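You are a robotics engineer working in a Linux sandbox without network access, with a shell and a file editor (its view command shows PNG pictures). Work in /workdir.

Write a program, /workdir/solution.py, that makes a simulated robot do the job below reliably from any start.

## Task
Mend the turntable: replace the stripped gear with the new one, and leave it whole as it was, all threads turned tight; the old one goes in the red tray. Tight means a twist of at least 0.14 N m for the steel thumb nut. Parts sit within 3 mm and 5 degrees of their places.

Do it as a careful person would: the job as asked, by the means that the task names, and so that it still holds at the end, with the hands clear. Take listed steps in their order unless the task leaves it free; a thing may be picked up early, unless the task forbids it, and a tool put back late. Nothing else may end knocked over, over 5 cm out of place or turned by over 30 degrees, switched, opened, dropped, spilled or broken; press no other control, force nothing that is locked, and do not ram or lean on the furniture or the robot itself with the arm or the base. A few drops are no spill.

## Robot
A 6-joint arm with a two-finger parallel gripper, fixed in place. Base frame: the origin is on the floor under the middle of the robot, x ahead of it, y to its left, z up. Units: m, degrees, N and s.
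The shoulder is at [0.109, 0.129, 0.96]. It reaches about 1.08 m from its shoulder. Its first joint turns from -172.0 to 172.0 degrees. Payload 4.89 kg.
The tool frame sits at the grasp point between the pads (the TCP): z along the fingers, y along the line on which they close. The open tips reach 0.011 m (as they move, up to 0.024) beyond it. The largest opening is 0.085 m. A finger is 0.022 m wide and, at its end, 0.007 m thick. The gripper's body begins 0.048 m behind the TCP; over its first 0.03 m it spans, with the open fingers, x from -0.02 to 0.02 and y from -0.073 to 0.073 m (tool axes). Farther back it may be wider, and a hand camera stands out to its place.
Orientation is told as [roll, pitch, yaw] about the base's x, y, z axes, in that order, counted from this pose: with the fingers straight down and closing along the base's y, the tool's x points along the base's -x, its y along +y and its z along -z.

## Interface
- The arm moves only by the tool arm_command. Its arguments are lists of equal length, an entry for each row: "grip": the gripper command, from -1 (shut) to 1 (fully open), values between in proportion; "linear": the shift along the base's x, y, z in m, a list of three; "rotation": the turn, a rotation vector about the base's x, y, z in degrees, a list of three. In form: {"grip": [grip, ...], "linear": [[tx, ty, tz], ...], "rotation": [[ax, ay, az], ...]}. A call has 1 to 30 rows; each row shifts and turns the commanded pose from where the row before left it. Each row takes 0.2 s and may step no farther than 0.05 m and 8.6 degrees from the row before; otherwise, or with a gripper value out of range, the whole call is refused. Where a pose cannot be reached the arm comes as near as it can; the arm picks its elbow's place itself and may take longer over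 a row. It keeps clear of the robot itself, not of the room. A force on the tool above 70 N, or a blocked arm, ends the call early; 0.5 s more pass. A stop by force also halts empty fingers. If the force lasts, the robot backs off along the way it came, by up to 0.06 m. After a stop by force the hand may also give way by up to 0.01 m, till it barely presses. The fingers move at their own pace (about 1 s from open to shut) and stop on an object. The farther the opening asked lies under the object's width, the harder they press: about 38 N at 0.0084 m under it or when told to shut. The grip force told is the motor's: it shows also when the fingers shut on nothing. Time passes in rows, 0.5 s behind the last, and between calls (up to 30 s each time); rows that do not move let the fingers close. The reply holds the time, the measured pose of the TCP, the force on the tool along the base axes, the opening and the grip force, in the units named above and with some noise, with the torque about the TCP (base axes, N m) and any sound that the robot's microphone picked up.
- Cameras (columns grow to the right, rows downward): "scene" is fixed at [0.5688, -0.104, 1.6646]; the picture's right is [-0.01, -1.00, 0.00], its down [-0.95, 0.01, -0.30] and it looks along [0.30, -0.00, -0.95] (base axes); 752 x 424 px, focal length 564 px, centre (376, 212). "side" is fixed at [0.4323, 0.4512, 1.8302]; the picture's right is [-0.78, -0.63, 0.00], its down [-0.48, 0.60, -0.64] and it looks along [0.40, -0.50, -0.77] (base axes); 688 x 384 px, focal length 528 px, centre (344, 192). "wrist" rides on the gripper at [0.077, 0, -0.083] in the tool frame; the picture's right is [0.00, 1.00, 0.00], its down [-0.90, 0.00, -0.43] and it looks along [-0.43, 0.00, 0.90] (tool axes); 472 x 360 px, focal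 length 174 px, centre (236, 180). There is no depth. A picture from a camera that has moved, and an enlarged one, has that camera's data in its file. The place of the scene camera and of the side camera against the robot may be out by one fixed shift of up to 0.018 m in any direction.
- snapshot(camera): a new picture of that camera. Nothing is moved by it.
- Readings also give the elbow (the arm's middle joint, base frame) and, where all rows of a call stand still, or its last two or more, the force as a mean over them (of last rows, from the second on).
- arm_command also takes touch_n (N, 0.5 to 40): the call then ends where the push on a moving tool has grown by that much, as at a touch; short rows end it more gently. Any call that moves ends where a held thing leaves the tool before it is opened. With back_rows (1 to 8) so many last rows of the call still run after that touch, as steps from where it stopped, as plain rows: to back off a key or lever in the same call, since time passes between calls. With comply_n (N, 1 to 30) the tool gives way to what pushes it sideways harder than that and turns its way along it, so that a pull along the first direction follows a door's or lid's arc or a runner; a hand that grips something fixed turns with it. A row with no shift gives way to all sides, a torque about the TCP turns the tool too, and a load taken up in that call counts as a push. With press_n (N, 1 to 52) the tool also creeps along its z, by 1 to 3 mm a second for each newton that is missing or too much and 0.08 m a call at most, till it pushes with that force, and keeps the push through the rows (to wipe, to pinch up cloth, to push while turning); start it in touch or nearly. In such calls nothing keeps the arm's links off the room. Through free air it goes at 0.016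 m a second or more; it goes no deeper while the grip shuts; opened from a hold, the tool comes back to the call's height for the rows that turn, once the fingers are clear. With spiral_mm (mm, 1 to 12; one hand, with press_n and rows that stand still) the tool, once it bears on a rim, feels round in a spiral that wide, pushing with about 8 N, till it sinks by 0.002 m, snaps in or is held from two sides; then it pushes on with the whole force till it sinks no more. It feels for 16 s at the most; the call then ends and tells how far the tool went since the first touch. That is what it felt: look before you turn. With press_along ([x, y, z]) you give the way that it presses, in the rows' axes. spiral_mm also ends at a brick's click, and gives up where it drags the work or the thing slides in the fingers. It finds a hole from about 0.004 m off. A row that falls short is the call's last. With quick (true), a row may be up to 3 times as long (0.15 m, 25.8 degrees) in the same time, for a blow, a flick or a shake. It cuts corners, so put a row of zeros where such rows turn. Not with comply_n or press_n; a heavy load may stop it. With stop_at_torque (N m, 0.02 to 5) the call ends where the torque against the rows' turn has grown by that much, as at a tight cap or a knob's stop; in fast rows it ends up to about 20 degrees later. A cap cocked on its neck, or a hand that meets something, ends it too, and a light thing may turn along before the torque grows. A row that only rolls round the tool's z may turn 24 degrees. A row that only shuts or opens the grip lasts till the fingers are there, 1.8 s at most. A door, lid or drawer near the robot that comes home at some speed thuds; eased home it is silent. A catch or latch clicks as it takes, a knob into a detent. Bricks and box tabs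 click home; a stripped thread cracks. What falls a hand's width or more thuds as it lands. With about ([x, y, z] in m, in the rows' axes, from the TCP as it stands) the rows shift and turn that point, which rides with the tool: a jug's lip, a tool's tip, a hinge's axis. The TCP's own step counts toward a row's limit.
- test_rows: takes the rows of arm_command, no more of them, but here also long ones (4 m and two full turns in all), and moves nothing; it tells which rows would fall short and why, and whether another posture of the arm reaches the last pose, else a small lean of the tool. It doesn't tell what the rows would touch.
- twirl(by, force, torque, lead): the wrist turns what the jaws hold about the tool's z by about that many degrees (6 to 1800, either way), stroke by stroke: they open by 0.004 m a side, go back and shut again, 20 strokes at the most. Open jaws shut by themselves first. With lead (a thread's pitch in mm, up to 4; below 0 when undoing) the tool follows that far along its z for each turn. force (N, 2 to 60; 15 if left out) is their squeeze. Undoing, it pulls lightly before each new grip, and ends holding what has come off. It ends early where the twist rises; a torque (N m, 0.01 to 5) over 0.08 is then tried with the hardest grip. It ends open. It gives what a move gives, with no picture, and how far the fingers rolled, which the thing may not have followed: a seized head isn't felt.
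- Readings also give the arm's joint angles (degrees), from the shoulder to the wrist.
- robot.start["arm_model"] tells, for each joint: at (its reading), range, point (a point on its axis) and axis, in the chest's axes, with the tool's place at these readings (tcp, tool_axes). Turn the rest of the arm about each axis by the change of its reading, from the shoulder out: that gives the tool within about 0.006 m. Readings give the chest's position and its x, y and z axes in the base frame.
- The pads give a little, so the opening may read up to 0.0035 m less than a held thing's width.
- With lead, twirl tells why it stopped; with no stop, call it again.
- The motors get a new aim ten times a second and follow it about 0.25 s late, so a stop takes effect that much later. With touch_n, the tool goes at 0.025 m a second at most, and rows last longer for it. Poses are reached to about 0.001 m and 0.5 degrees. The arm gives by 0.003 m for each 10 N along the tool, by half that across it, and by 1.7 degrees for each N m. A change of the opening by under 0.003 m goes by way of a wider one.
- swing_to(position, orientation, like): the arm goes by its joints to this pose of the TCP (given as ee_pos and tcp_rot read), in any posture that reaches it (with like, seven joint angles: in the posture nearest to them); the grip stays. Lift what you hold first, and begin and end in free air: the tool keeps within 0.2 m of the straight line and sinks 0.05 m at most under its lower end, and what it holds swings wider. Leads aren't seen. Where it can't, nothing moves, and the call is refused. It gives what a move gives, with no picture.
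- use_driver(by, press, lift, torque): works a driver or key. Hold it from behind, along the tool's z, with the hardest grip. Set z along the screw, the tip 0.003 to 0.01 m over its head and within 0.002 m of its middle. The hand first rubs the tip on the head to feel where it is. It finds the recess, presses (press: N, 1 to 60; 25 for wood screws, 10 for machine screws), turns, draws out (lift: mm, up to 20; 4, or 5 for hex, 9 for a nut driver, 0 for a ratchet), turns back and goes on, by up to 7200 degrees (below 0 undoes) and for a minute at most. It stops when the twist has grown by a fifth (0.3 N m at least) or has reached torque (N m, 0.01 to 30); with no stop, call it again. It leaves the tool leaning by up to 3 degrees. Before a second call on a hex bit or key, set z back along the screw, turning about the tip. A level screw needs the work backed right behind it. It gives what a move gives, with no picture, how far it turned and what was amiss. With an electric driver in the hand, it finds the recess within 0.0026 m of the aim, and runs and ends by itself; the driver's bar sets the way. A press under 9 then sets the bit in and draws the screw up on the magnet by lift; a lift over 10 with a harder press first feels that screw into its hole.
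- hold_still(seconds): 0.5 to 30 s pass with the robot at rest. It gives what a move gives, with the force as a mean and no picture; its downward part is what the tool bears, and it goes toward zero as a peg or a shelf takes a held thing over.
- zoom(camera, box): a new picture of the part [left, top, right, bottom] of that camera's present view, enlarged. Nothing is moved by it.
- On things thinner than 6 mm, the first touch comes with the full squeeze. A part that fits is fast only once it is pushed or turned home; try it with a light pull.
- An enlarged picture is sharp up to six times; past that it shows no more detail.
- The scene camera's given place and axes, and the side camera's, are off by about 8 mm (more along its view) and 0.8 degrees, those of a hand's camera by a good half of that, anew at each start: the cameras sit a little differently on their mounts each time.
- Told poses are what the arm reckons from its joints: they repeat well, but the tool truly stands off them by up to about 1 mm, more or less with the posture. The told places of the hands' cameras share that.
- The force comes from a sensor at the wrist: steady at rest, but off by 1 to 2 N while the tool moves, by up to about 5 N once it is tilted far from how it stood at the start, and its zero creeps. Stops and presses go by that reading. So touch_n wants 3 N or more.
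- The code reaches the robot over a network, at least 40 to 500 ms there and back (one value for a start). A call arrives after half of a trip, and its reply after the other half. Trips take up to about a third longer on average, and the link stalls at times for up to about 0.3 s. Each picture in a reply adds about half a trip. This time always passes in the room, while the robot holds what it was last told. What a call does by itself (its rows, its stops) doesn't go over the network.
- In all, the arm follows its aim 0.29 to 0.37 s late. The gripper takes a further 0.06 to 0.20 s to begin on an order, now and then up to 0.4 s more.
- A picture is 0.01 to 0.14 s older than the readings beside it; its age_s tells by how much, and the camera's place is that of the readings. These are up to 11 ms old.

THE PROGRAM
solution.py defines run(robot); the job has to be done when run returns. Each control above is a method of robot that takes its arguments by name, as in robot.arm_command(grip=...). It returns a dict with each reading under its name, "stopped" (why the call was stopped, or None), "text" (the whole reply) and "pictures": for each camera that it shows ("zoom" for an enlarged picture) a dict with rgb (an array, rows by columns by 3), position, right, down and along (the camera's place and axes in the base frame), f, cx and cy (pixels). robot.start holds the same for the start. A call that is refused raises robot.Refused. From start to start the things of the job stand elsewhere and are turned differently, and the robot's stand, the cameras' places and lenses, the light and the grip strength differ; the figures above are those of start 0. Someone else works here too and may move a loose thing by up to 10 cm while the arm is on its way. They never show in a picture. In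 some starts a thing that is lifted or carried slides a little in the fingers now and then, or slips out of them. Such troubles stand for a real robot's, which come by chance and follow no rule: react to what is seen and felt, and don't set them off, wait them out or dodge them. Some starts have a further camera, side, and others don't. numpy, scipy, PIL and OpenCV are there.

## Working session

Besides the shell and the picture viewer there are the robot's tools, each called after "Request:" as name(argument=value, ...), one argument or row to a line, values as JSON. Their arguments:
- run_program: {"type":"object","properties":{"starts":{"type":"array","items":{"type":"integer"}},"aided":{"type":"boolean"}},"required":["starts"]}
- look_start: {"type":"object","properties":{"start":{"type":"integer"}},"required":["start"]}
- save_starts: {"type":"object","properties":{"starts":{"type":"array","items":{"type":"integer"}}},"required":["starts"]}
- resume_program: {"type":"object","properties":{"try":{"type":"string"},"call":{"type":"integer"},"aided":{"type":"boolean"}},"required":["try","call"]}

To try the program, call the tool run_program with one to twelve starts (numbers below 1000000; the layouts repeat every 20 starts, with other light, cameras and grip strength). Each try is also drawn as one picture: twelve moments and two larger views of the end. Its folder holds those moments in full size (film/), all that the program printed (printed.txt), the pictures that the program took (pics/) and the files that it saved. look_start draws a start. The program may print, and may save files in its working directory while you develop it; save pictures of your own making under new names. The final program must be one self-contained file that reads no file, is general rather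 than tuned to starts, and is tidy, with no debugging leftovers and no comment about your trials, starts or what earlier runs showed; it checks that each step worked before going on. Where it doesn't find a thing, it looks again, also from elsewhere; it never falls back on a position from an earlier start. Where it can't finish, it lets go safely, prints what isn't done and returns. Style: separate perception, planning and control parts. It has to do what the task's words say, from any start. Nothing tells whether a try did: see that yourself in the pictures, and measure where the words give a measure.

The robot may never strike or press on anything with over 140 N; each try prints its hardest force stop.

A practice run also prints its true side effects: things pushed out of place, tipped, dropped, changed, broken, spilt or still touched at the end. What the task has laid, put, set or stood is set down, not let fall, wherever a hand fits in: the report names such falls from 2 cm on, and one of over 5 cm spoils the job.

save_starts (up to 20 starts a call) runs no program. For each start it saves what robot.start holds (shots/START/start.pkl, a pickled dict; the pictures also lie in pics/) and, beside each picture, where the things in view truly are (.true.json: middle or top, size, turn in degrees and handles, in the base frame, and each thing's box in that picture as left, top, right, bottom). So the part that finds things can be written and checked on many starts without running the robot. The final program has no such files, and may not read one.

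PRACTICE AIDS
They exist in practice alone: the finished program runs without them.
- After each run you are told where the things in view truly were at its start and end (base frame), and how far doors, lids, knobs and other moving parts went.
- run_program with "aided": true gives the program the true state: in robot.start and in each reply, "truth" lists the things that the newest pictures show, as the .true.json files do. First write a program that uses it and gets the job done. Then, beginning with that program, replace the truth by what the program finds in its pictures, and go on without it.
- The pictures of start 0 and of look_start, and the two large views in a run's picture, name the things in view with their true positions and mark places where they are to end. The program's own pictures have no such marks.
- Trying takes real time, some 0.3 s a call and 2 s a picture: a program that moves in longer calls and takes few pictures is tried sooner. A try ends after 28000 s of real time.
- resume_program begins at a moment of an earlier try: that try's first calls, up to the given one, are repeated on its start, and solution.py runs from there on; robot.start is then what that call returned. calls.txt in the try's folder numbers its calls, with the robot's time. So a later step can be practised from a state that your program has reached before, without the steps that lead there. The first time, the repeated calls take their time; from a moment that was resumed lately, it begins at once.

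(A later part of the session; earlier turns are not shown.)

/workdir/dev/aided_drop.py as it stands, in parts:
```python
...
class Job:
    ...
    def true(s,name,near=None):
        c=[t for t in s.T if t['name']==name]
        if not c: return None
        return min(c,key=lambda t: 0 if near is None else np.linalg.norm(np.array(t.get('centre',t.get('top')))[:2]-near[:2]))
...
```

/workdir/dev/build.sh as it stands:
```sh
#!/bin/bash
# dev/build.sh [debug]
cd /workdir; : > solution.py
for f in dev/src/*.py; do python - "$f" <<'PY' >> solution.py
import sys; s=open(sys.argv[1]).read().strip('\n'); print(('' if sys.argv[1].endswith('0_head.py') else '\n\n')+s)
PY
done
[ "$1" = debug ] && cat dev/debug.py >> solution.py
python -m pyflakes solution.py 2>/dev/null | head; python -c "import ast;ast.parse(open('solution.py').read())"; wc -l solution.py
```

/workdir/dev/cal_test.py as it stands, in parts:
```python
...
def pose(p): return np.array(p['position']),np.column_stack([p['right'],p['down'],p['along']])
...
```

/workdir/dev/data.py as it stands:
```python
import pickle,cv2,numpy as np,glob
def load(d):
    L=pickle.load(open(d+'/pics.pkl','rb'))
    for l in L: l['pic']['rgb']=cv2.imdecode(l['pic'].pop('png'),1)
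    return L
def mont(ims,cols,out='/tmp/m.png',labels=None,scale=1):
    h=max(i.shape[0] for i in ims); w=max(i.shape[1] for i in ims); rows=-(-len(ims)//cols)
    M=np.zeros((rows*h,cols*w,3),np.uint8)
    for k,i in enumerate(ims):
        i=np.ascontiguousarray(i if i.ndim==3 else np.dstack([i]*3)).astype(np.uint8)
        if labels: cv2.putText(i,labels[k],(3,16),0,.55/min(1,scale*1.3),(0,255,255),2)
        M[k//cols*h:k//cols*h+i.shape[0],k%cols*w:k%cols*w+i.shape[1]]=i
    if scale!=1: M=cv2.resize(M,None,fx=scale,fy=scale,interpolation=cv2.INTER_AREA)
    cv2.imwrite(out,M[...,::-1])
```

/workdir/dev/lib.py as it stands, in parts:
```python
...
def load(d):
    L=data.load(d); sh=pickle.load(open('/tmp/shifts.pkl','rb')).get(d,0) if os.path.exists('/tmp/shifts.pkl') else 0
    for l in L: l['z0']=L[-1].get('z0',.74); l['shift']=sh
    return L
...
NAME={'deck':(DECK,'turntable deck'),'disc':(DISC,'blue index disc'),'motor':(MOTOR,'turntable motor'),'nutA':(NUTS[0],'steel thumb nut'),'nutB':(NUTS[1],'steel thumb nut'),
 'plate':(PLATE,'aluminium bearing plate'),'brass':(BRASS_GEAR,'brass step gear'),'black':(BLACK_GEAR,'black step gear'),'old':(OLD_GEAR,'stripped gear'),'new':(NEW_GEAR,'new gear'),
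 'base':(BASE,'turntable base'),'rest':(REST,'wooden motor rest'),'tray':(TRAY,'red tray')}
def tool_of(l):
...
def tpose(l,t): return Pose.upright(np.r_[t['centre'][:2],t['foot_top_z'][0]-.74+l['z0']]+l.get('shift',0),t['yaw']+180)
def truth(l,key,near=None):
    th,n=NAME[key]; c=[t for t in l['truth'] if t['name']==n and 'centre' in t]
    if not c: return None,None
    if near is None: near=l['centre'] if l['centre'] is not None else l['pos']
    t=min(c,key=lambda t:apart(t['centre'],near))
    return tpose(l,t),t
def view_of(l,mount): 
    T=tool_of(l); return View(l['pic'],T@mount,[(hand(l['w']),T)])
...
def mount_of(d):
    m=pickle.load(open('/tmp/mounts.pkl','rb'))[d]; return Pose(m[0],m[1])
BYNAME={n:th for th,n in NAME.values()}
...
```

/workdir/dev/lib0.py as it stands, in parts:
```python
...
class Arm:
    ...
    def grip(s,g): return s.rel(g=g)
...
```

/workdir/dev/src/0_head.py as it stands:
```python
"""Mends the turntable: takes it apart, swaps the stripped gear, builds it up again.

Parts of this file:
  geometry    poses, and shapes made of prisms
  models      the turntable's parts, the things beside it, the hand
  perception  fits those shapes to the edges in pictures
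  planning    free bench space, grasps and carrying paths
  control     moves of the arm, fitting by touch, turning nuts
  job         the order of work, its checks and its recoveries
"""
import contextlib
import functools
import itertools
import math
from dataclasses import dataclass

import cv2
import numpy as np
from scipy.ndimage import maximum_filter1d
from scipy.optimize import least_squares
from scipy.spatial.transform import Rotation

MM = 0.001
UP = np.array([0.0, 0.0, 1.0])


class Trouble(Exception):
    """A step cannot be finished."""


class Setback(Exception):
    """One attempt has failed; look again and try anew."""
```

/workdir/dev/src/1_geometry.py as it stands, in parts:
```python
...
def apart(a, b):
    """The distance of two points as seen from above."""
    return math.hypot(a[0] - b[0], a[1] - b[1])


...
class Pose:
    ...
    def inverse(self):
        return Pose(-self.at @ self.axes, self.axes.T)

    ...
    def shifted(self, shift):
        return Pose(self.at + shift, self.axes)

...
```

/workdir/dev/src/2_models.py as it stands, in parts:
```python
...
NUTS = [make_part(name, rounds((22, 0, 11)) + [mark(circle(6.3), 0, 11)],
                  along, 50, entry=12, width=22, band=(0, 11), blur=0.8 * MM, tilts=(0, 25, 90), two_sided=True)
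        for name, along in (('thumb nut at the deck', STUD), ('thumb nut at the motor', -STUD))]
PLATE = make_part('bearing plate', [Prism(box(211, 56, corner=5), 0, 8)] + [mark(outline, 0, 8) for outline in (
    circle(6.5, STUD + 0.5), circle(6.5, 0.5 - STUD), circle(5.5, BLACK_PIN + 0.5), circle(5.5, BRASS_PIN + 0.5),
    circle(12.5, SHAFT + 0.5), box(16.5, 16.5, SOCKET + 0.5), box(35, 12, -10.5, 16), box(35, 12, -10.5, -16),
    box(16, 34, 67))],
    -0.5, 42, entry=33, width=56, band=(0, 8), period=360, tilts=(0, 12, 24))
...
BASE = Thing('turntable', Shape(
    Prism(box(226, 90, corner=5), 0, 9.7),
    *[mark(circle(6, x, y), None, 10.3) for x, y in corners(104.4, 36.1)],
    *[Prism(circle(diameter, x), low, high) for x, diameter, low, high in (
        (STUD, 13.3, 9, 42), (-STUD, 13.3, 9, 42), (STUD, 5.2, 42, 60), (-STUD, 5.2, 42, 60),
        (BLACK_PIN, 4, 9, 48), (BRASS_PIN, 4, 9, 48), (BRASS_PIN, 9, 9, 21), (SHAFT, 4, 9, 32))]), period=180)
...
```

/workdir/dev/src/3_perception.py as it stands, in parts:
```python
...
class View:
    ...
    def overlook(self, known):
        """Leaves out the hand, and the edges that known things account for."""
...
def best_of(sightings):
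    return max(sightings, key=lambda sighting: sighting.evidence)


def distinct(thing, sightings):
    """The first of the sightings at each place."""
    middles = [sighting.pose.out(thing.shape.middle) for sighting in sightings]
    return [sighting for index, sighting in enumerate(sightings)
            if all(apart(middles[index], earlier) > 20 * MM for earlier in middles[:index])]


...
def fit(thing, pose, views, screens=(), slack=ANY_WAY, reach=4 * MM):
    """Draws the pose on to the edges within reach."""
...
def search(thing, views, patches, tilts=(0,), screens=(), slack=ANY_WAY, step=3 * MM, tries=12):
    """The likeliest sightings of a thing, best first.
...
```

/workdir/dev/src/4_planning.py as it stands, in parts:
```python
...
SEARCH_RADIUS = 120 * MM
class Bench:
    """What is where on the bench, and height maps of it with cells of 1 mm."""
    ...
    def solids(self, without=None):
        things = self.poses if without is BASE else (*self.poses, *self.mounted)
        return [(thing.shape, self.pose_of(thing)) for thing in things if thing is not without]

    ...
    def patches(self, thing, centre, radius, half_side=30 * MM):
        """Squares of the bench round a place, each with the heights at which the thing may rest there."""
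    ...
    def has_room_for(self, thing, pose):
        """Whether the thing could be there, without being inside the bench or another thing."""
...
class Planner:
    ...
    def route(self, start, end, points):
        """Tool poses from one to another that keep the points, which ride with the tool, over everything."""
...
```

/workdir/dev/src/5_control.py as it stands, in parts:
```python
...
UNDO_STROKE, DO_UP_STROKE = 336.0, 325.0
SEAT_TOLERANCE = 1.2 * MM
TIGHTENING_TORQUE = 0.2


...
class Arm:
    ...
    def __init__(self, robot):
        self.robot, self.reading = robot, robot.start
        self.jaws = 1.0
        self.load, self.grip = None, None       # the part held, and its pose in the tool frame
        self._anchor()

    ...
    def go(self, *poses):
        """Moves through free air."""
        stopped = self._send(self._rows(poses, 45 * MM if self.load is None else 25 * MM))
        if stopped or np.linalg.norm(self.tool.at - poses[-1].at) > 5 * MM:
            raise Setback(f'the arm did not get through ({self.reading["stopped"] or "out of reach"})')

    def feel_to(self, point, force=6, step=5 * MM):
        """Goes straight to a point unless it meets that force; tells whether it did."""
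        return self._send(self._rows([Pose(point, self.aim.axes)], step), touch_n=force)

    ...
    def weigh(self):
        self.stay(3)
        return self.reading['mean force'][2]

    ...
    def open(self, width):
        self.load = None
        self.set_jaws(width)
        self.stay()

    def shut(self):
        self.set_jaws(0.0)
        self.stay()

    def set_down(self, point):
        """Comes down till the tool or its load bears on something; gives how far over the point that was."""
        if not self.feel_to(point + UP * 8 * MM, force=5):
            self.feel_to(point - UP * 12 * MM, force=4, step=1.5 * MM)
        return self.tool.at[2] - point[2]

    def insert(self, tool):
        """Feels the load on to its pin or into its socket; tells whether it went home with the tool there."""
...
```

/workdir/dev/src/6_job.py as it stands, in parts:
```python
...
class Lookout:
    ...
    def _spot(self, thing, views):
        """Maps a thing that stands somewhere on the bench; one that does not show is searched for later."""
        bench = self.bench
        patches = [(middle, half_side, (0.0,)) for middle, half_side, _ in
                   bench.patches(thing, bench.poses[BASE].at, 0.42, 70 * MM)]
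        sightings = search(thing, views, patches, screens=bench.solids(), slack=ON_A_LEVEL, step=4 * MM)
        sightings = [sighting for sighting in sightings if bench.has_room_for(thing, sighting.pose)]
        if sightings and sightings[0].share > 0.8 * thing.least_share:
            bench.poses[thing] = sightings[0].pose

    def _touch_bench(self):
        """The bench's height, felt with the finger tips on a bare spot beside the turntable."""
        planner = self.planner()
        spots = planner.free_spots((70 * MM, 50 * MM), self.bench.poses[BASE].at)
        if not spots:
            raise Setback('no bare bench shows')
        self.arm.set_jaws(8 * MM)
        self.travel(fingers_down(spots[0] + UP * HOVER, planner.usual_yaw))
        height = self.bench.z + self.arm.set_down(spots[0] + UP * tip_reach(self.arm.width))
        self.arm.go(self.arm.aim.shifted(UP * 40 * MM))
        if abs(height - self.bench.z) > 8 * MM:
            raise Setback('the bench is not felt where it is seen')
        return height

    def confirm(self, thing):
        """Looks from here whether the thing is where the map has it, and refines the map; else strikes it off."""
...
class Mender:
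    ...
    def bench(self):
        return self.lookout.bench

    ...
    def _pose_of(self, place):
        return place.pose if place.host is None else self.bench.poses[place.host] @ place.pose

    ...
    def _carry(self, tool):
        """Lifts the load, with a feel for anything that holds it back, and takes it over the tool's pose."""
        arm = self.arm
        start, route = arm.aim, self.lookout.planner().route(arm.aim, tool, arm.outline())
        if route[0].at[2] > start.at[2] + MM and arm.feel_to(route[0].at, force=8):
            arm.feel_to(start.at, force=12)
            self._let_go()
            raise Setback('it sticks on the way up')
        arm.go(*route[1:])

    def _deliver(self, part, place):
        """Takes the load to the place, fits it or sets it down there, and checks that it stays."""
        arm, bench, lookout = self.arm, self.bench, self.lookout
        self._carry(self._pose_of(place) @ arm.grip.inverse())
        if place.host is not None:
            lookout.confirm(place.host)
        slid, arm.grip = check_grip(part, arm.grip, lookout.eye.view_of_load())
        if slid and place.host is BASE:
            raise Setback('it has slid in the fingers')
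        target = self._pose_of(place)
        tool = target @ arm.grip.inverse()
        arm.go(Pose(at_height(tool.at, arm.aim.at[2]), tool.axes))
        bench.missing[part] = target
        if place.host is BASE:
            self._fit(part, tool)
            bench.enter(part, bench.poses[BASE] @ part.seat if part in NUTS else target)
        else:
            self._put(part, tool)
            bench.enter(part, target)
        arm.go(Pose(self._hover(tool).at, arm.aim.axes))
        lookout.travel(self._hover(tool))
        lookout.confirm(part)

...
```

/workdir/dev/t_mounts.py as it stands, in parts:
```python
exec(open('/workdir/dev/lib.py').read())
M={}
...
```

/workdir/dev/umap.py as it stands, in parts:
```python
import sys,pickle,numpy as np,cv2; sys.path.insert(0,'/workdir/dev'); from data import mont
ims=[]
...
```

View /tmp/m.png

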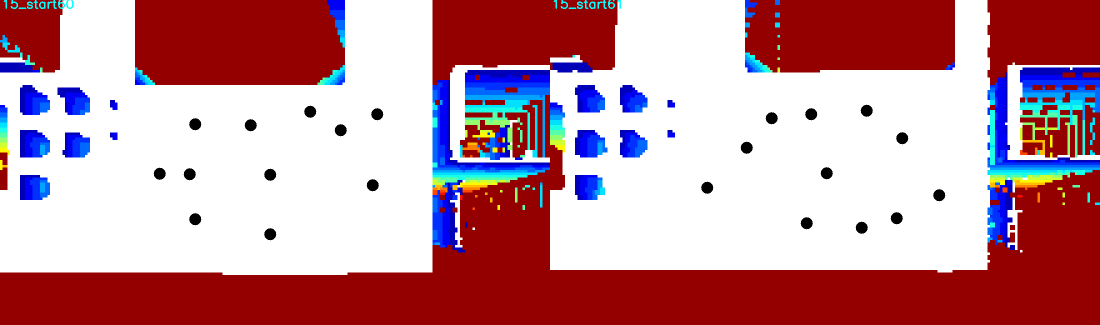

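View /workdir/runs/015_start60/film.png

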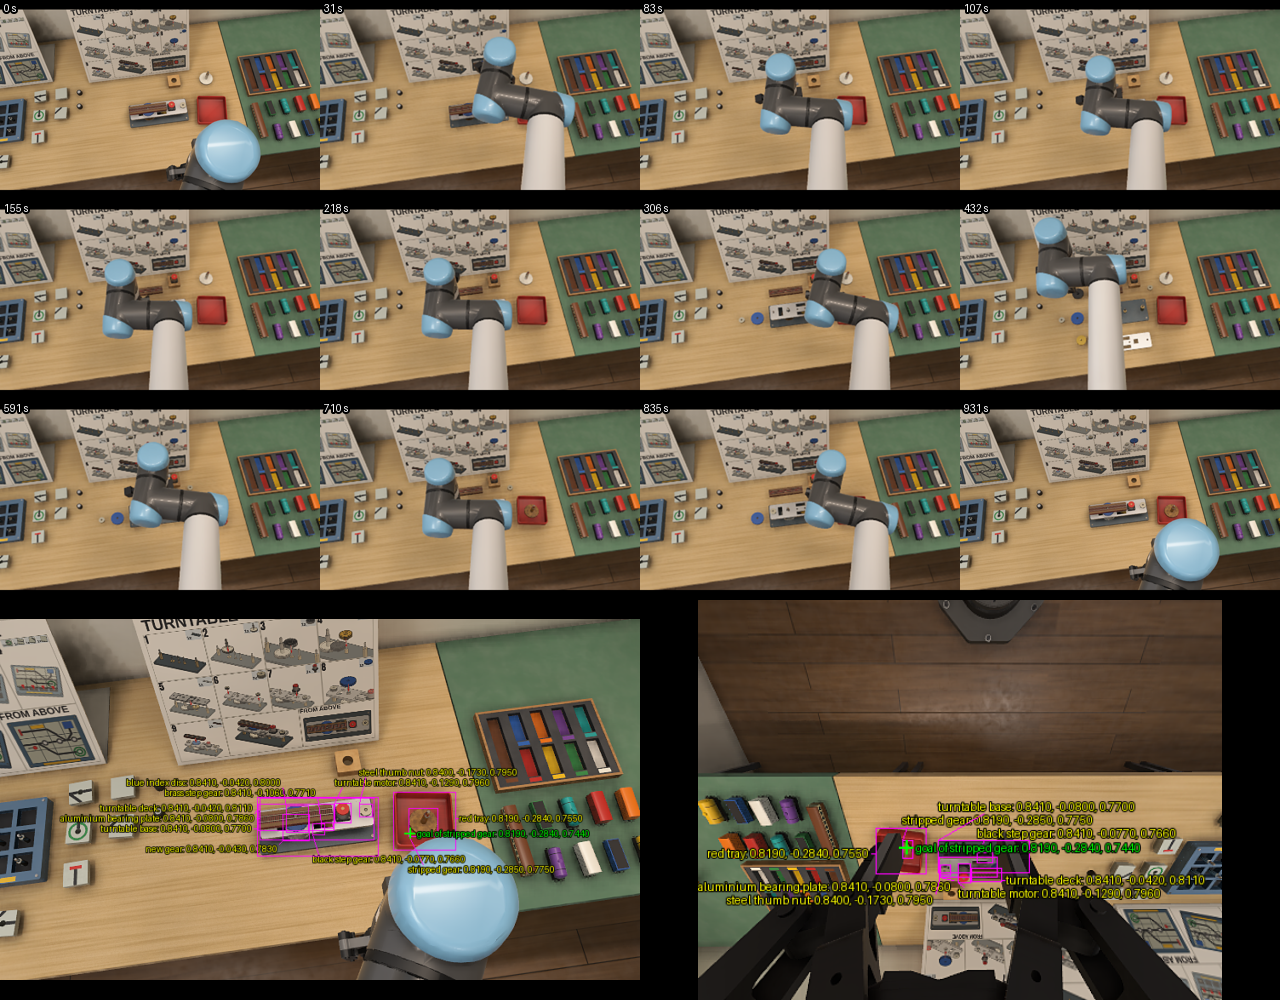

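```bash
cd /workdir; cat > dev/ed.py <<'EOF'
def edit(name,*pairs):
    p='/workdir/dev/src/'+name if name[0].isdigit() else '/workdir/dev/'+name; s=open(p).read()
    for a,b in pairs:
        assert s.count(a)==1,(name,a,s.count(a)); s=s.replace(a,b)
    open(p,'w').write(s)
EOF
python - <<'EOF'
import sys; sys.path.insert(0,'/workdir/dev'); from ed import edit
edit('5_control.py',
('''        self.jaws = 1.0
''','''        self.jaws, self._unladen = 1.0, 0.0
'''),
('''    def shut(self):
''','''    def shut(self):
        self._unladen = self.reading['ft_force'][2]
'''),
('''    def set_down(self, point):''','''    def lift_to(self, point):
        """Lifts the load straight up to a point; tells whether it came freely."""
        for _ in range(4):
            if not self.feel_to(point, force=7):
                return True
            if self.weigh() < self._unladen - 6:
                break
        return False

    def set_down(self, point):'''),
('SEAT_TOLERANCE = 1.2 * MM\n','SEAT_TOLERANCE = 1.2 * MM\nTIPS_GIVE = 0.5 * MM        # at a light touch\n'))
edit('6_job.py',
('and arm.feel_to(route[0].at, force=8):','and not arm.lift_to(route[0].at):'),
('height = self.bench.z + self.arm.set_down','height = self.bench.z + TIPS_GIVE + self.arm.set_down'),
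('''        self._carry(self._pose_of(place) @ arm.grip.inverse())
        if place.host is not None:
            lookout.confirm(place.host)
''','''        tool = self._pose_of(place) @ arm.grip.inverse()
        if place.host is BASE and part is PLATE:    # it would hide the base, so it waits beside it for the look
            tool = tool.shifted(-math.copysign(75 * MM, tool.axes[0, 1]) * tool.axes[:, 1])
        self._carry(tool)
        if place.host is not None:
            lookout.confirm(place.host)
            self._carry(self._pose_of(place) @ arm.grip.inverse())
'''),
('''        arm.go(*route[1:])
''','''        arm.go(*route[1:])
'''),
('''        sightings = [sighting for sighting in sightings if bench.has_room_for(thing, sighting.pose)]
        if sightings and sightings[0].share > 0.8 * thing.least_share:
            bench.poses[thing] = sightings[0].pose
''','''        sightings = [sighting for sighting in sightings
                     if sighting.share > 0.8 * thing.least_share and bench.has_room_for(thing, sighting.pose)]
        if sightings:
            bench.poses[thing] = max(sightings, key=lambda sighting: (
                sighting.evidence - apart(sighting.pose.at, bench.poses[BASE].at) / 0.15)).pose
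'''))
EOF
grep -h -A14 "AFTER\|FALL" runs/014_*/log.txt | grep -o "d \[ *[-0-9.]* *[-0-9.]* *[0-9][0-9]\.[0-9]*\].*F \[[^]]*\]" | awk -F'F ' '{print $2}' | awk -F, '{gsub(/\]/,"",$3); if ($3<-2.5) printf "%s ",$3}' | cut -c1-300; echo; grep -h "touch_n': 7\|touch_n': 8" runs/015_start60/log.txt | cut -c1-150 | head -20; dev/build.sh debug
```

```text
 -0.1  0.5  0.3  -0.1  0.4  0.2  0.4  -2.0  -0.4  0.2  -1.0  0.4  -0.2  -0.5  -0.8  0.0  -0.5  -0.6  -0.7  -0.7  0.0  -0.7  -0.3  0.2  -0.3  -2.8  -0.8  -0.2  -1.6  -0.3  -0.3  -0.9  -0.2  -0.5  -0.9  -0.6  -0.8  -0.6  -0.3  -0.6  0.0  -0.2  -0.1  -0.8  -0.1  -0.2  -0.9  -0.1  1.2  0.2  -0.4  -2.1  

      # 40 85.3 7 d[ 0.   0.  31.2] r[0. 0. 0.] [0.8402, -0.0429, 0.8604] [0.0, 0.1, -90.2] F [-0.2, 0.6, -0.8] w 0.0299 {'touch_n': 8} 
      # 56 108.8 7 d[ 0.   0.  30.3] r[0. 0. 0.] [0.84, -0.0438, 0.8485] [-0.1, -0.3, -90.2] F [0.0, 0.4, -0.1] w 0.0493 {'touch_n': 8} 
      # 72 134.2 7 d[ 0.   0.  32.6] r[0. 0. 0.] [0.8388, -0.1292, 0.8574] [0.0, -5.0, -30.2] F [-0.6, 0.8, -0.8] w 0.0235 {'touch_n': 8} 
      # 124 233.5 4 d[ 0.   0.  15.5] r[0. 0. 0.] [0.8398, 0.012, 0.8392] [0.1, 0.0, 159.1] F [0.3, 0.2, -0.8] w 0.0218 {'touch_n': 8} 
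      # 176 339.8 4 d[ 0.   0.  15.5] r[0. 0. 0.] [0.8401, -0.1738, 0.8397] [0.2, -0.1, 145.5] F [0.5, 0.8, -0.4] w 0.0221 {'touch_n': 8} 
      # 192 369.4 9 d[ 0.   0.  43.7] r[0. 0. 0.] [0.84, -0.0816, 0.847] [0.0, 0.3, -90.1] F [0.0, 0.1, -2.0] w 0.0561 {'touch_n': 8} 
      # 208 393.9 9 d[ 0.   0.  41.2] r[0. 0. 0.] [0.8403, -0.1056, 0.8363] [0.0, 0.1, -90.1] F [0.7, -0.1, -0.9] w 0.0347 {'touch_n': 8} 
      # 224 421.4 15 d[ 0.   0.  74.4] r[0. 0. 0.] [0.84, -0.0772, 0.8588] [0.0, -0.1, -90.3] F [-0.2, 0.3, -0.6] w 0.0428 {'touch_n': 8} 
      # 240 446.8 10 d[ 0.   0.  49.7] r[0. 0. 0.] [0.8402, -0.0435, 0.8427] [0.0, -0.1, -90.3] F [0.0, 0.7, -0.6] w 0.0119 {'touch_n': 8} 
      # 258 473.7 8 d[ 0.   0.  35.1] r[0. 0. 0.] [0.9591, -0.2942, 0.8174] [0.0, 10.0, -180.0] F [-0.3, 0.9, -0.6] w 0.0119 {'touch_n': 8} 
      # 277 502.8 7 d[ 0.   0.  33.9] r[0. 0. 0.] [0.9406, 0.069, 0.8062] [0.1, 0.0, -90.3] F [-0.2, 0.6, -0.5] w 0.0428 {'touch_n': 8} 
      # 296 532.5 7 d[ 0.  0. 34.] r[0. 0. 0.] [0.7505, 0.0684, 0.8079] [0.1, 0.0, -90.3] F [-0.1, 0.9, -0.4] w 0.0347 {'touch_n': 8} 
      # 317 566.4 7 d[ 0.   0.  34.2] r[0. 0. 0.] [0.7209, -0.081, 0.7959] [-0.2, 0.1, -90.3] F [0.0, 0.9, -2.1] w 0.0561 {'touch_n': 8} 
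      # 340 605.2 7 d[ 0.   0.  34.6] r[0. 0. 0.] [0.8414, 0.1391, 0.8001] [0.2, 0.3, -91.0] F [-0.4, 0.4, -0.7] w 0.0218 {'touch_n': 8} 
      # 394 730.6 7 d[ 0.   0.  34.4] r[0. 0. 0.] [0.9293, -0.2223, 0.7996] [0.0, 0.1, -90.3] F [0.9, -0.5, 0.0] w 0.0221 {'touch_n': 8} 
      # 448 853.9 7 d[ 0.   0.  33.6] r[0. 0. 0.] [0.9654, -0.1618, 0.8296] [0.0, -5.0, -29.9] F [0.6, 1.5, -0.2] w 0.0235 {'touch_n': 8} 
      # 467 884.0 16 d[ 0.   0.  75.5] r[0. 0. 0.] [0.8409, 0.0791, 0.8377] [0.0, -0.1, -90.7] F [0.8, 1.0, 0.0] w 0.0493 {'touch_n': 8} 
      # 486 910.0 8 d[ 0.   0.  38.7] r[0. 0. 0.] [0.9395, -0.0412, 0.8037] [0.2, -0.1, -90.2] F [0.9, 1.7, -0.4] w 0.0299 {'touch_n': 8} 
1804 solution.py
```

```bash
cd /workdir; cat > /tmp/t7.py <<'EOF'
exec(open('/workdir/dev/lib.py').read())
out=open(f'/tmp/t7_{sys.argv[1]}.txt','w')
for d in D14[int(sys.argv[1])::2]:
    L=load(d); m=mount_of(d); k=0
    while k<len(L)-5:
        if not(L[k]['tag'].startswith('wide') and L[k+3]['tag'].startswith('close')): k+=1; continue
        W,C=L[k:k+3],L[k+3:k+6]; k+=6; key=W[0]['tag'].split()[-1]; th=NAME[key][0]
        P,t=truth(C[0],key)
        if t is None: continue
        seen={}
        for l in L[:k]:
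            for o in l['truth']:
                if 'centre' in o and o['name'] in BYNAME and (l in W or l in C or o['name'] in('turntable base','red tray','wooden motor rest')) if False else 'centre' in o and o['name'] in BYNAME and (any(l is x for x in W+C) or o['name'] in('turntable base','red tray','wooden motor rest')):
                    seen[o['name'],tuple(np.round(np.array(o['centre'][:2])/.02)) if 'nut' in o['name'] else 0]=o
        bench=Bench(tpose(C[0],seen['turntable base',0])); bench.mounted=[]; nuts=[n for n in NUTS if n is not th]
        for (n,_),o in seen.items():
            if n==t['name'] and apart(o['centre'],t['centre'])<.005: continue
            if o.get('tilt',0)>6: continue
            if 'nut' in n:
                if nuts: bench.poses[nuts.pop()]=tpose(C[0],o)
            else: bench.poses[BYNAME[n]]=tpose(C[0],o)
        known=bench.solids(th); true=np.array(t['centre'])+C[0]['shift']+UP*(C[0]['z0']-.74)
        err=lambda s: s.pose.out(th.shape.middle)-true
        t0=time.time(); views=[view_of(l,m).overlook(known) for l in W]
        S=search(th,views,bench.patches(th,W[0]['centre'],SEARCH_RADIUS),th.tilts,known,tries=24)
        S=distinct(th,[s for s in S if s.share>.6*th.least_share and bench.has_room_for(th,s.pose)])[:3]
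        hit=[i for i,s in enumerate(S) if apart(err(s),(0,0))<.02]; t1=time.time()
        guess=S[hit[0]].pose if hit else P
        views=[view_of(l,m) for l in C]
        R=[fit(th,guess,views,known),*search(th,views,bench.patches(th,guess.out(th.shape.middle),0.,.024),th.tilts,known)]
        R=[s for s in R if bench.has_room_for(th,s.pose)]; b=best_of(R) if R else None
        print(d[-7:],k,key,f"true tilt {t['tilt']} z {(true[2]-.74)*1e3:.0f} off {apart(true,W[0]['centre'])*1e3:.0f} | wide hit {hit[:1]} {[round(float(s.share),2) for s in S]} {t1-t0:.0f}s | close",b and f"share {b.share:.2f} err {err(b)*1e3} tilt {b.pose.tilt:.0f}",file=out,flush=True)
EOF
export OMP_NUM_THREADS=1; (python /tmp/t7.py 0 > /tmp/a.txt 2>&1 &) ; (python /tmp/t7.py 1 > /tmp/b.txt 2>&1 &) ; sleep 60; cat /tmp/a.txt /tmp/t7_?.txt | head
```

```text
(no output)
```

Request:
run_program(
  starts=[62,63,64,65,66,67,68,69,70,71,72,73],
  aided=true,
)

```text
start 62: the simulator could not run this start; take another

start 63: the program ran to its end; ended at 1260 s after 528 calls; force stops 0; side effects: none; picture: runs/016_start63/film.png
truly, at the start (base frame, m): new gear middle [0.849, -0.202, 0.771], turned -58.0 degrees; black step gear middle [0.74, -0.027, 0.766], turned -90.0 degrees; brass step gear middle [0.74, -0.056, 0.771], turned -90.0 degrees; aluminium bearing plate middle [0.74, -0.031, 0.786], turned -90.0 degrees; turntable motor middle [0.74, -0.08, 0.796], turned -90.0 degrees; blue index disc middle [0.74, 0.007, 0.8], turned -90.0 degrees; turntable deck middle [0.74, 0.007, 0.811], turned -90.0 degrees; steel thumb nut middle [0.74, -0.123, 0.795], turned -90.0 degrees; stripped gear middle [0.74, 0.007, 0.783], turned -90.0 degrees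; red tray top [0.695, -0.255, 0.744], turned -90.0 degrees; purple tank wagon middle [0.603, -0.46, 0.756], turned -93.0 degrees; white goods wagon middle [0.603, -0.517, 0.756], turned -88.0 degrees; brown railcar middle [0.655, -0.402, 0.756], turned -89.0 degrees; blue coal wagon middle [0.603, -0.574, 0.751], turned -90.0 degrees; yellow tank wagon middle [0.603, -0.631, 0.756], turned -92.0 degrees; green coal wagon middle [0.697, -0.46, 0.751], turned -87.0 degrees
truly, at the end (base frame, m): new gear middle [0.74, 0.007, 0.783], turned 26.0 degrees; black step gear middle [0.74, -0.027, 0.766], turned -90.0 degrees; brass step gear middle [0.74, -0.056, 0.771], turned -90.0 degrees; aluminium bearing plate middle [0.74, -0.031, 0.786], turned -90.0 degrees; turntable motor middle [0.74, -0.08, 0.796], turned -90.0 degrees; blue index disc middle [0.74, 0.007, 0.8], turned -90.0 degrees; turntable deck middle [0.74, 0.007, 0.811], turned -90.0 degrees; steel thumb nut middle [0.74, -0.123, 0.795], turned 85.0 degrees; stripped gear middle [0.697, -0.255, 0.775], turned -180.0 degrees; red tray top [0.695, -0.255, 0.744], turned -90.0 degrees; purple tank wagon middle [0.603, -0.46, 0.756], turned -93.0 degrees; white goods wagon middle [0.603, -0.517, 0.756], turned -88.0 degrees; brown railcar middle [0.655, -0.402, 0.756], turned -89.0 degrees; blue coal wagon middle [0.603, -0.574, 0.751], turned -90.0 degrees; yellow tank wagon middle [0.603, -0.631, 0.756], turned -92.0 degrees; green coal wagon middle [0.697, -0.46, 0.751], turned -87.0 degrees
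fitting the new gear: the new gear is not where it was; trying again
The turntable is mended, and the stripped gear is in the red tray.

start 64: the program ran to its end; ended at 1541 s after 611 calls; force stops 0; side effects: none; picture: runs/016_start64/film.png
truly, at the start (base frame, m): new gear middle [0.839, -0.239, 0.771], turned 166.0 degrees; black step gear middle [0.74, -0.077, 0.766], turned -90.0 degrees; brass step gear middle [0.74, -0.106, 0.771], turned -90.0 degrees; aluminium bearing plate middle [0.74, -0.081, 0.786], turned -90.0 degrees; turntable motor middle [0.74, -0.13, 0.796], turned -90.0 degrees; blue index disc middle [0.74, -0.043, 0.8], turned -90.0 degrees; turntable deck middle [0.74, -0.043, 0.811], turned -90.0 degrees; steel thumb nut middle [0.74, 0.012, 0.795], turned -90.0 degrees; steel thumb nut middle [0.74, -0.173, 0.795], turned -90.0 degrees; stripped gear middle [0.74, -0.043, 0.783], turned -90.0 degrees; red tray top [0.695, -0.305, 0.744], turned -90.0 degrees; buffer stop tile middle [0.705, 0.377, 0.751], turned 2.0 degrees; curve tile middle [0.788, 0.294, 0.751], turned -94.0 degrees; black switch cap middle [0.81, 0.225, 0.748], turned -90.0 degrees; turntable tile middle [0.788, 0.377, 0.751], turned 178.0 degrees; mirrored points tile middle [0.63, 0.502, 0.751], turned -93.0 degrees
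truly, at the end (base frame, m): new gear middle [0.74, -0.043, 0.783], turned -103.0 degrees; black step gear middle [0.74, -0.077, 0.766], turned -88.0 degrees; brass step gear middle [0.74, -0.106, 0.771], turned -90.0 degrees; aluminium bearing plate middle [0.74, -0.08, 0.786], turned -89.0 degrees; turntable motor middle [0.74, -0.13, 0.796], turned -89.0 degrees; blue index disc middle [0.74, -0.043, 0.8], turned -87.0 degrees; turntable deck middle [0.74, -0.043, 0.811], turned -90.0 degrees; steel thumb nut middle [0.739, 0.012, 0.795], turned 82.0 degrees; steel thumb nut middle [0.74, -0.173, 0.795], turned 86.0 degrees; stripped gear middle [0.695, -0.307, 0.775], turned -90.0 degrees; red tray top [0.695, -0.305, 0.744], turned -90.0 degrees; buffer stop tile middle [0.705, 0.377, 0.751], turned 2.0 degrees; curve tile middle [0.788, 0.294, 0.751], turned -94.0 degrees; black switch cap middle [0.81, 0.225, 0.748], turned -90.0 degrees; turntable tile middle [0.788, 0.377, 0.751], turned 178.0 degrees; mirrored points tile middle [0.63, 0.502, 0.751], turned -93.0 degrees
taking off the bearing plate: it slipped out of the fingers; trying again
taking off the bearing plate: the bearing plate is not where it was; trying again
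fitting the index disc: the index disc is not where it was; trying again
fitting the deck: it slipped out of the fingers; trying again
The turntable is mended, and the stripped gear is in the red tray.

start 65: the program ran to its end; ended at 1198 s after 534 calls; force stops 0; side effects: none; picture: runs/016_start65/film.png
truly, at the start (base frame, m): new gear middle [0.914, -0.247, 0.771], turned -18.0 degrees; black step gear middle [0.84, 0.023, 0.766], turned -90.0 degrees; brass step gear middle [0.84, -0.006, 0.771], turned -90.0 degrees; aluminium bearing plate middle [0.84, 0.019, 0.786], turned -90.0 degrees; turntable motor middle [0.84, -0.03, 0.796], turned -90.0 degrees; blue index disc middle [0.84, 0.057, 0.8], turned -90.0 degrees; turntable deck middle [0.84, 0.057, 0.811], turned -90.0 degrees; steel thumb nut middle [0.84, -0.073, 0.795], turned -90.0 degrees; stripped gear middle [0.84, 0.057, 0.783], turned -90.0 degrees; red tray top [0.795, -0.205, 0.744], turned -90.0 degrees; red tray middle [0.795, -0.205, 0.755], turned -90.0 degrees; turntable base middle [0.84, 0.02, 0.77], turned -90.0 degrees; brown railcar middle [0.755, -0.352, 0.756], turned -89.0 degrees
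truly, at the end (base frame, m): new gear middle [0.84, 0.057, 0.783], turned 72.0 degrees; black step gear middle [0.84, 0.023, 0.766], turned -60.0 degrees; brass step gear middle [0.84, -0.006, 0.771], turned -90.0 degrees; aluminium bearing plate middle [0.841, 0.019, 0.786], turned -90.0 degrees; turntable motor middle [0.84, -0.03, 0.796], turned -90.0 degrees; blue index disc middle [0.84, 0.057, 0.8], turned -89.0 degrees; turntable deck middle [0.84, 0.057, 0.811], turned -90.0 degrees; steel thumb nut middle [0.84, -0.073, 0.795], turned 83.0 degrees; stripped gear middle [0.795, -0.205, 0.775], turned 180.0 degrees; red tray top [0.795, -0.205, 0.744], turned -90.0 degrees; red tray middle [0.795, -0.205, 0.755], turned -90.0 degrees; turntable base middle [0.84, 0.02, 0.77], turned -90.0 degrees; brown railcar middle [0.755, -0.352, 0.756], turned -89.0 degrees
fitting the black gear: the black gear is not where it was; trying again
The turntable is mended, and the stripped gear is in the red tray.

start 66: the program ran to its end; ended at 830 s after 292 calls; force stops 0; side effects: none; picture: runs/016_start66/film.png
truly, at the start (base frame, m): new gear middle [0.88, -0.333, 0.771], turned -141.0 degrees; black step gear middle [0.79, -0.077, 0.766], turned -90.0 degrees; brass step gear middle [0.79, -0.106, 0.771], turned -90.0 degrees; aluminium bearing plate middle [0.79, -0.081, 0.786], turned -90.0 degrees; turntable motor middle [0.79, -0.13, 0.796], turned -90.0 degrees; blue index disc middle [0.79, -0.043, 0.8], turned -90.0 degrees; turntable deck middle [0.79, -0.043, 0.811], turned -90.0 degrees; steel thumb nut middle [0.79, 0.012, 0.795], turned -90.0 degrees; steel thumb nut middle [0.79, -0.173, 0.795], turned -90.0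 degrees; stripped gear middle [0.79, -0.043, 0.783], turned -90.0 degrees; red tray top [0.745, -0.305, 0.744], turned -90.0 degrees; turntable base middle [0.79, -0.08, 0.77], turned -90.0 degrees
truly, at the end (base frame, m): new gear middle [0.88, -0.333, 0.771], turned -141.0 degrees; black step gear middle [0.79, -0.077, 0.766], turned -90.0 degrees; brass step gear middle [0.79, -0.106, 0.771], turned -90.0 degrees; aluminium bearing plate middle [0.79, -0.081, 0.786], turned -90.0 degrees; turntable motor middle [0.79, -0.13, 0.796], turned -90.0 degrees; blue index disc middle [0.79, -0.043, 0.8], turned -90.0 degrees; turntable deck middle [0.79, -0.043, 0.811], turned -90.0 degrees; steel thumb nut middle [0.79, 0.012, 0.795], turned -90.0 degrees; steel thumb nut middle [0.79, -0.173, 0.795], turned -90.0 degrees; stripped gear middle [0.79, -0.043, 0.783], turned -90.0 degrees; red tray top [0.745, -0.305, 0.744], turned -90.0 degrees; turntable base middle [0.79, -0.08, 0.77], turned -90.0 degrees
surveying the bench: the bench is not felt where it is seen; trying again
surveying the bench: the bench is not felt where it is seen; trying again
surveying the bench: the bench is not felt where it is seen; trying again
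surveying the bench: the bench is not felt where it is seen; trying again
surveying the bench: the bench is not felt where it is seen; trying again
solution.py:586: RuntimeWarning: divide by zero encountered in divide
  column, row = ((view.f * side / z + float(centre) + 0.5).clip(0, size - 1).astype(np.int32)
surveying the bench: the bench is not felt where it is seen; trying again
surveying the bench: the bench is not felt where it is seen; trying again
surveying the bench: the bench is not felt where it is seen; trying again
surveying the bench: the bench is not felt where it is seen; trying again
Stopped: surveying the bench failed 9 times. Not done: surveying the bench; taking off the deck; taking off the index disc; taking off the motor; taking off the thumb nut at the deck; taking off the thumb nut at the motor; taking off the bearing plate; taking off the brass gear; taking off the black gear; taking off the stripped gear; fitting the new gear; fitting the black gear; fitting the brass gear; fitting the bearing plate; fitting the thumb nut at the deck; fitting the thumb nut at the motor; fitting the motor; fitting the index disc; fitting the deck; checking the tray.

start 67: the program ran to its end; ended at 1214 s after 529 calls; force stops 0; side effects: none; picture: runs/016_start67/film.png
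truly, at the start (base frame, m): new gear middle [0.945, -0.199, 0.771], turned -34.0 degrees; black step gear middle [0.84, 0.023, 0.766], turned -90.0 degrees; brass step gear middle [0.84, -0.006, 0.771], turned -90.0 degrees; aluminium bearing plate middle [0.84, 0.019, 0.786], turned -90.0 degrees; turntable motor middle [0.84, -0.03, 0.796], turned -90.0 degrees; blue index disc middle [0.84, 0.057, 0.8], turned -90.0 degrees; turntable deck middle [0.84, 0.057, 0.811], turned -90.0 degrees; steel thumb nut middle [0.84, -0.073, 0.795], turned -90.0 degrees; stripped gear middle [0.84, 0.057, 0.783], turned -90.0 degrees; red tray top [0.795, -0.205, 0.744], turned -90.0 degrees; purple tank wagon middle [0.703, -0.41, 0.756], turned -93.0 degrees; white goods wagon middle [0.703, -0.467, 0.756], turned -88.0 degrees
truly, at the end (base frame, m): new gear middle [0.84, 0.057, 0.783], turned 59.0 degrees; black step gear middle [0.84, 0.023, 0.766], turned -90.0 degrees; brass step gear middle [0.84, -0.006, 0.771], turned -90.0 degrees; aluminium bearing plate middle [0.84, 0.02, 0.786], turned -90.0 degrees; turntable motor middle [0.84, -0.029, 0.796], turned -91.0 degrees; blue index disc middle [0.84, 0.058, 0.8], turned -90.0 degrees; turntable deck middle [0.84, 0.058, 0.811], turned -90.0 degrees; steel thumb nut middle [0.84, -0.073, 0.795], turned 85.0 degrees; stripped gear middle [0.795, -0.206, 0.775], turned -90.0 degrees; red tray top [0.795, -0.205, 0.744], turned -90.0 degrees; purple tank wagon middle [0.703, -0.41, 0.756], turned -93.0 degrees; white goods wagon middle [0.703, -0.467, 0.756], turned -88.0 degrees
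fitting the new gear: the new gear is not where it was; trying again
The turntable is mended, and the stripped gear is in the red tray.

start 68: the program ran to its end; ended at 632 s after 282 calls; force stops 0; side effects: none; picture: runs/016_start68/film.png
truly, at the start (base frame, m): new gear middle [0.907, -0.378, 0.771], turned 100.0 degrees; black step gear middle [0.79, -0.127, 0.766], turned -90.0 degrees; brass step gear middle [0.79, -0.156, 0.771], turned -90.0 degrees; aluminium bearing plate middle [0.79, -0.131, 0.786], turned -90.0 degrees; turntable motor middle [0.79, -0.18, 0.796], turned -90.0 degrees; blue index disc middle [0.79, -0.093, 0.8], turned -90.0 degrees; turntable deck middle [0.79, -0.093, 0.811], turned -90.0 degrees; steel thumb nut middle [0.79, -0.038, 0.795], turned -90.0 degrees; steel thumb nut middle [0.79, -0.223, 0.795], turned -90.0 degrees; stripped gear middle [0.79, -0.093, 0.783], turned -90.0 degrees; red tray top [0.745, -0.355, 0.744], turned -90.0 degrees; turntable base middle [0.79, -0.13, 0.77], turned -90.0 degrees; red tray middle [0.745, -0.355, 0.755], turned -90.0 degrees
truly, at the end (base frame, m): new gear middle [0.893, -0.29, 0.771], turned -109.0 degrees; black step gear middle [0.68, -0.201, 0.754], turned -90.0 degrees; brass step gear middle [0.83, -0.255, 0.752], turned -99.0 degrees; aluminium bearing plate middle [0.751, 0.109, 0.744], turned -90.0 degrees; turntable motor middle [0.916, -0.21, 0.767], turned 180.0 degrees; blue index disc middle [0.9, -0.091, 0.744], turned -90.0 degrees; turntable deck middle [0.692, -0.091, 0.747], turned -90.0 degrees; steel thumb nut middle [0.845, 0.072, 0.745], turned -138.0 degrees; steel thumb nut middle [0.7, -0.271, 0.745],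 turned -129.0 degrees; stripped gear middle [0.744, -0.355, 0.775], turned 180.0 degrees; red tray top [0.745, -0.355, 0.744], turned -90.0 degrees; turntable base middle [0.79, -0.13, 0.77], turned -90.0 degrees; red tray middle [0.745, -0.355, 0.755], turned -90.0 degrees
fitting the new gear: it has slid in the fingers; trying again
fitting the new gear: something is in its way; trying again
fitting the new gear: something is in its way; trying again
fitting the new gear: something is in its way; trying again
Stopped: there is no free place on the bench for the new gear. Not done: fitting the new gear; fitting the black gear; fitting the brass gear; fitting the bearing plate; fitting the thumb nut at the deck; fitting the thumb nut at the motor; fitting the motor; fitting the index disc; fitting the deck; checking the tray.

start 69: the program ran to its end; ended at 1310 s after 535 calls; force stops 0; side effects: none; picture: runs/016_start69/film.png
truly, at the start (base frame, m): new gear middle [0.777, -0.218, 0.771], turned 161.0 degrees; black step gear middle [0.69, -0.027, 0.766], turned -90.0 degrees; brass step gear middle [0.69, -0.056, 0.771], turned -90.0 degrees; aluminium bearing plate middle [0.69, -0.031, 0.786], turned -90.0 degrees; turntable motor middle [0.69, -0.08, 0.796], turned -90.0 degrees; blue index disc middle [0.69, 0.007, 0.8], turned -90.0 degrees; turntable deck middle [0.69, 0.007, 0.811], turned -90.0 degrees; steel thumb nut middle [0.69, -0.123, 0.795], turned -90.0 degrees; stripped gear middle [0.69, 0.007, 0.783], turned -90.0 degrees; red tray top [0.645, -0.255, 0.744], turned -90.0 degrees; purple tank wagon middle [0.553, -0.46, 0.756], turned -93.0 degrees; white goods wagon middle [0.553, -0.517, 0.756],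 turned -88.0 degrees; blue coal wagon middle [0.553, -0.574, 0.751], turned -90.0 degrees; brown railcar middle [0.605, -0.402, 0.756], turned -89.0 degrees; yellow tank wagon middle [0.553, -0.631, 0.756], turned -92.0 degrees; green coal wagon middle [0.647, -0.46, 0.751], turned -87.0 degrees
truly, at the end (base frame, m): new gear middle [0.691, 0.007, 0.783], turned -108.0 degrees; black step gear middle [0.69, -0.027, 0.766], turned -90.0 degrees; brass step gear middle [0.69, -0.056, 0.771], turned -89.0 degrees; aluminium bearing plate middle [0.691, -0.03, 0.786], turned -90.0 degrees; turntable motor middle [0.69, -0.079, 0.796], turned -90.0 degrees; blue index disc middle [0.691, 0.008, 0.8], turned -91.0 degrees; turntable deck middle [0.69, 0.008, 0.811], turned -90.0 degrees; steel thumb nut middle [0.69, -0.123, 0.795], turned 80.0 degrees; stripped gear middle [0.645, -0.254, 0.775], turned 180.0 degrees; red tray top [0.645, -0.255, 0.744], turned -90.0 degrees; purple tank wagon middle [0.553, -0.46, 0.756], turned -93.0 degrees; white goods wagon middle [0.553, -0.517, 0.756], turned -88.0 degrees; blue coal wagon middle [0.553, -0.574, 0.751], turned -90.0 degrees; brown railcar middle [0.605, -0.402, 0.756], turned -89.0 degrees; yellow tank wagon middle [0.553, -0.631, 0.756], turned -92.0 degrees; green coal wagon middle [0.647, -0.46, 0.751], turned -87.0 degrees
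fitting the index disc: the fingers met something on the way to it; trying again
The turntable is mended, and the stripped gear is in the red tray.

start 70: the program ran to its end; ended at 1083 s after 509 calls; force stops 0; side effects: none; picture: runs/016_start70/film.png
truly, at the start (base frame, m): new gear middle [0.813, -0.303, 0.771], turned -137.0 degrees; black step gear middle [0.74, -0.077, 0.766], turned -90.0 degrees; brass step gear middle [0.74, -0.106, 0.771], turned -90.0 degrees; aluminium bearing plate middle [0.74, -0.081, 0.786], turned -90.0 degrees; turntable motor middle [0.74, -0.13, 0.796], turned -90.0 degrees; blue index disc middle [0.74, -0.043, 0.8], turned -90.0 degrees; turntable deck middle [0.74, -0.043, 0.811], turned -90.0 degrees; steel thumb nut middle [0.74, 0.012, 0.795], turned -90.0 degrees; steel thumb nut middle [0.74, -0.173, 0.795], turned -90.0 degrees; stripped gear middle [0.74, -0.043, 0.783], turned -90.0 degrees; red tray top [0.695, -0.305, 0.744], turned -90.0 degrees; buffer stop tile middle [0.705, 0.377, 0.751], turned 2.0 degrees; mirrored points tile middle [0.63, 0.502, 0.751], turned -93.0 degrees; curve tile middle [0.788, 0.294, 0.751], turned -94.0 degrees; black switch cap middle [0.81, 0.225, 0.748], turned -90.0 degrees; turntable tile middle [0.788, 0.377, 0.751], turned 178.0 degrees
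truly, at the end (base frame, m): new gear middle [0.741, -0.043, 0.783], turned -47.0 degrees; black step gear middle [0.741, -0.077, 0.766], turned -90.0 degrees; brass step gear middle [0.741, -0.106, 0.771], turned -91.0 degrees; aluminium bearing plate middle [0.741, -0.081, 0.786], turned -90.0 degrees; turntable motor middle [0.741, -0.13, 0.796], turned -90.0 degrees; blue index disc middle [0.742, -0.043, 0.8], turned -90.0 degrees; turntable deck middle [0.742, -0.043, 0.811], turned -91.0 degrees; steel thumb nut middle [0.741, 0.012, 0.795], turned 82.0 degrees; steel thumb nut middle [0.74, -0.173, 0.795], turned 81.0 degrees; stripped gear middle [0.696, -0.305, 0.775], turned 180.0 degrees; red tray top [0.695, -0.305, 0.744], turned -90.0 degrees; buffer stop tile middle [0.705, 0.377, 0.751], turned 2.0 degrees; mirrored points tile middle [0.63, 0.502, 0.751], turned -93.0 degrees; curve tile middle [0.788, 0.294, 0.751], turned -94.0 degrees; black switch cap middle [0.81, 0.225, 0.748], turned -90.0 degrees; turntable tile middle [0.788, 0.377, 0.751], turned 178.0 degrees
The turntable is mended, and the stripped gear is in the red tray.

start 71: the simulator could not run this start; take another

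start 72: the program ran to its end; ended at 751 s after 334 calls; force stops 0; side effects: none; picture: runs/016_start72/film.png
truly, at the start (base frame, m): new gear middle [0.856, -0.298, 0.771], turned 86.0 degrees; black step gear middle [0.74, -0.127, 0.766], turned -90.0 degrees; brass step gear middle [0.74, -0.156, 0.771], turned -90.0 degrees; aluminium bearing plate middle [0.74, -0.131, 0.786], turned -90.0 degrees; turntable motor middle [0.74, -0.18, 0.796], turned -90.0 degrees; blue index disc middle [0.74, -0.093, 0.8], turned -90.0 degrees; turntable deck middle [0.74, -0.093, 0.811], turned -90.0 degrees; steel thumb nut middle [0.74, -0.223, 0.795], turned -90.0 degrees; stripped gear middle [0.74, -0.093, 0.783], turned -90.0 degrees; red tray top [0.734, -0.359, 0.744], turned -66.0 degrees; purple tank wagon middle [0.603, -0.56, 0.756], turned -93.0 degrees; white goods wagon middle [0.603, -0.617, 0.756], turned -88.0 degrees; brown railcar middle [0.655, -0.502, 0.756], turned -89.0 degrees; blue coal wagon middle [0.603, -0.674, 0.751], turned -90.0 degrees; green coal wagon middle [0.697, -0.56, 0.751], turned -87.0 degrees
truly, at the end (base frame, m): new gear middle [0.74, -0.093, 0.783], turned 176.0 degrees; black step gear middle [0.74, -0.127, 0.766], turned -90.0 degrees; brass step gear middle [0.74, -0.156, 0.771], turned -90.0 degrees; aluminium bearing plate middle [0.659, -0.131, 0.744], turned -90.0 degrees; turntable motor middle [0.865, -0.209, 0.767], turned -180.0 degrees; blue index disc middle [0.74, 0.03, 0.744], turned -90.0 degrees; turntable deck middle [0.841, -0.091, 0.747], turned -90.0 degrees; steel thumb nut middle [0.66, 0.019, 0.745], turned -144.0 degrees; steel thumb nut middle [0.61, -0.33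, 0.745], turned -110.0 degrees; stripped gear middle [0.735, -0.359, 0.775], turned -156.0 degrees; red tray top [0.734, -0.359, 0.744], turned -66.0 degrees; purple tank wagon middle [0.603, -0.56, 0.756], turned -93.0 degrees; white goods wagon middle [0.603, -0.617, 0.756], turned -88.0 degrees; brown railcar middle [0.655, -0.502, 0.756], turned -89.0 degrees; blue coal wagon middle [0.603, -0.674, 0.751], turned -90.0 degrees; green coal wagon middle [0.697, -0.56, 0.751], turned -87.0 degrees
fitting the bearing plate: it slipped out of the fingers; trying again
Stopped: the bearing plate lies where the hand cannot take it. Not done: fitting the bearing plate; fitting the thumb nut at the deck; fitting the thumb nut at the motor; fitting the motor; fitting the index disc; fitting the deck; checking the tray.

start 73: the program ran to its end; ended at 1027 s after 509 calls; force stops 0; side effects: none; picture: runs/016_start73/film.png
truly, at the start (base frame, m): new gear middle [0.868, 0.061, 0.771], turned 6.0 degrees; black step gear middle [0.74, 0.023, 0.766], turned -90.0 degrees; brass step gear middle [0.74, -0.006, 0.771], turned -90.0 degrees; aluminium bearing plate middle [0.74, 0.019, 0.786], turned -90.0 degrees; turntable motor middle [0.74, -0.03, 0.796], turned -90.0 degrees; blue index disc middle [0.74, 0.057, 0.8], turned -90.0 degrees; turntable deck middle [0.74, 0.057, 0.811], turned -90.0 degrees; steel thumb nut middle [0.74, 0.112, 0.795], turned -90.0 degrees; steel thumb nut middle [0.74, -0.073, 0.795], turned -90.0 degrees; stripped gear middle [0.74, 0.057, 0.783], turned -90.0 degrees; red tray top [0.695, -0.205, 0.744], turned -90.0 degrees; buffer stop tile middle [0.705, 0.477, 0.751], turned 2.0 degrees; mirrored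 points tile middle [0.63, 0.602, 0.751], turned -93.0 degrees; curve tile middle [0.788, 0.394, 0.751], turned -94.0 degrees; turntable tile middle [0.788, 0.477, 0.751], turned 178.0 degrees; black switch cap middle [0.81, 0.325, 0.748], turned -90.0 degrees
truly, at the end (base frame, m): new gear middle [0.74, 0.057, 0.783], turned 81.0 degrees; black step gear middle [0.74, 0.023, 0.766], turned -90.0 degrees; brass step gear middle [0.74, -0.006, 0.771], turned -91.0 degrees; aluminium bearing plate middle [0.74, 0.019, 0.786], turned -90.0 degrees; turntable motor middle [0.74, -0.03, 0.796], turned -90.0 degrees; blue index disc middle [0.741, 0.057, 0.8], turned -90.0 degrees; turntable deck middle [0.741, 0.057, 0.811], turned -90.0 degrees; steel thumb nut middle [0.74, 0.112, 0.795], turned 82.0 degrees; steel thumb nut middle [0.74, -0.073, 0.795], turned 77.0 degrees; stripped gear middle [0.695, -0.207, 0.775], turned -90.0 degrees; red tray top [0.695, -0.205, 0.744], turned -90.0 degrees; buffer stop tile middle [0.705, 0.477, 0.751], turned 2.0 degrees; mirrored points tile middle [0.63, 0.602, 0.751], turned -93.0 degrees; curve tile middle [0.788, 0.394, 0.751], turned -94.0 degrees; turntable tile middle [0.788, 0.477, 0.751], turned 178.0 degrees; black switch cap middle [0.81, 0.325, 0.748], turned -90.0 degrees
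The turntable is mended, and the stripped gear is in the red tray.
```

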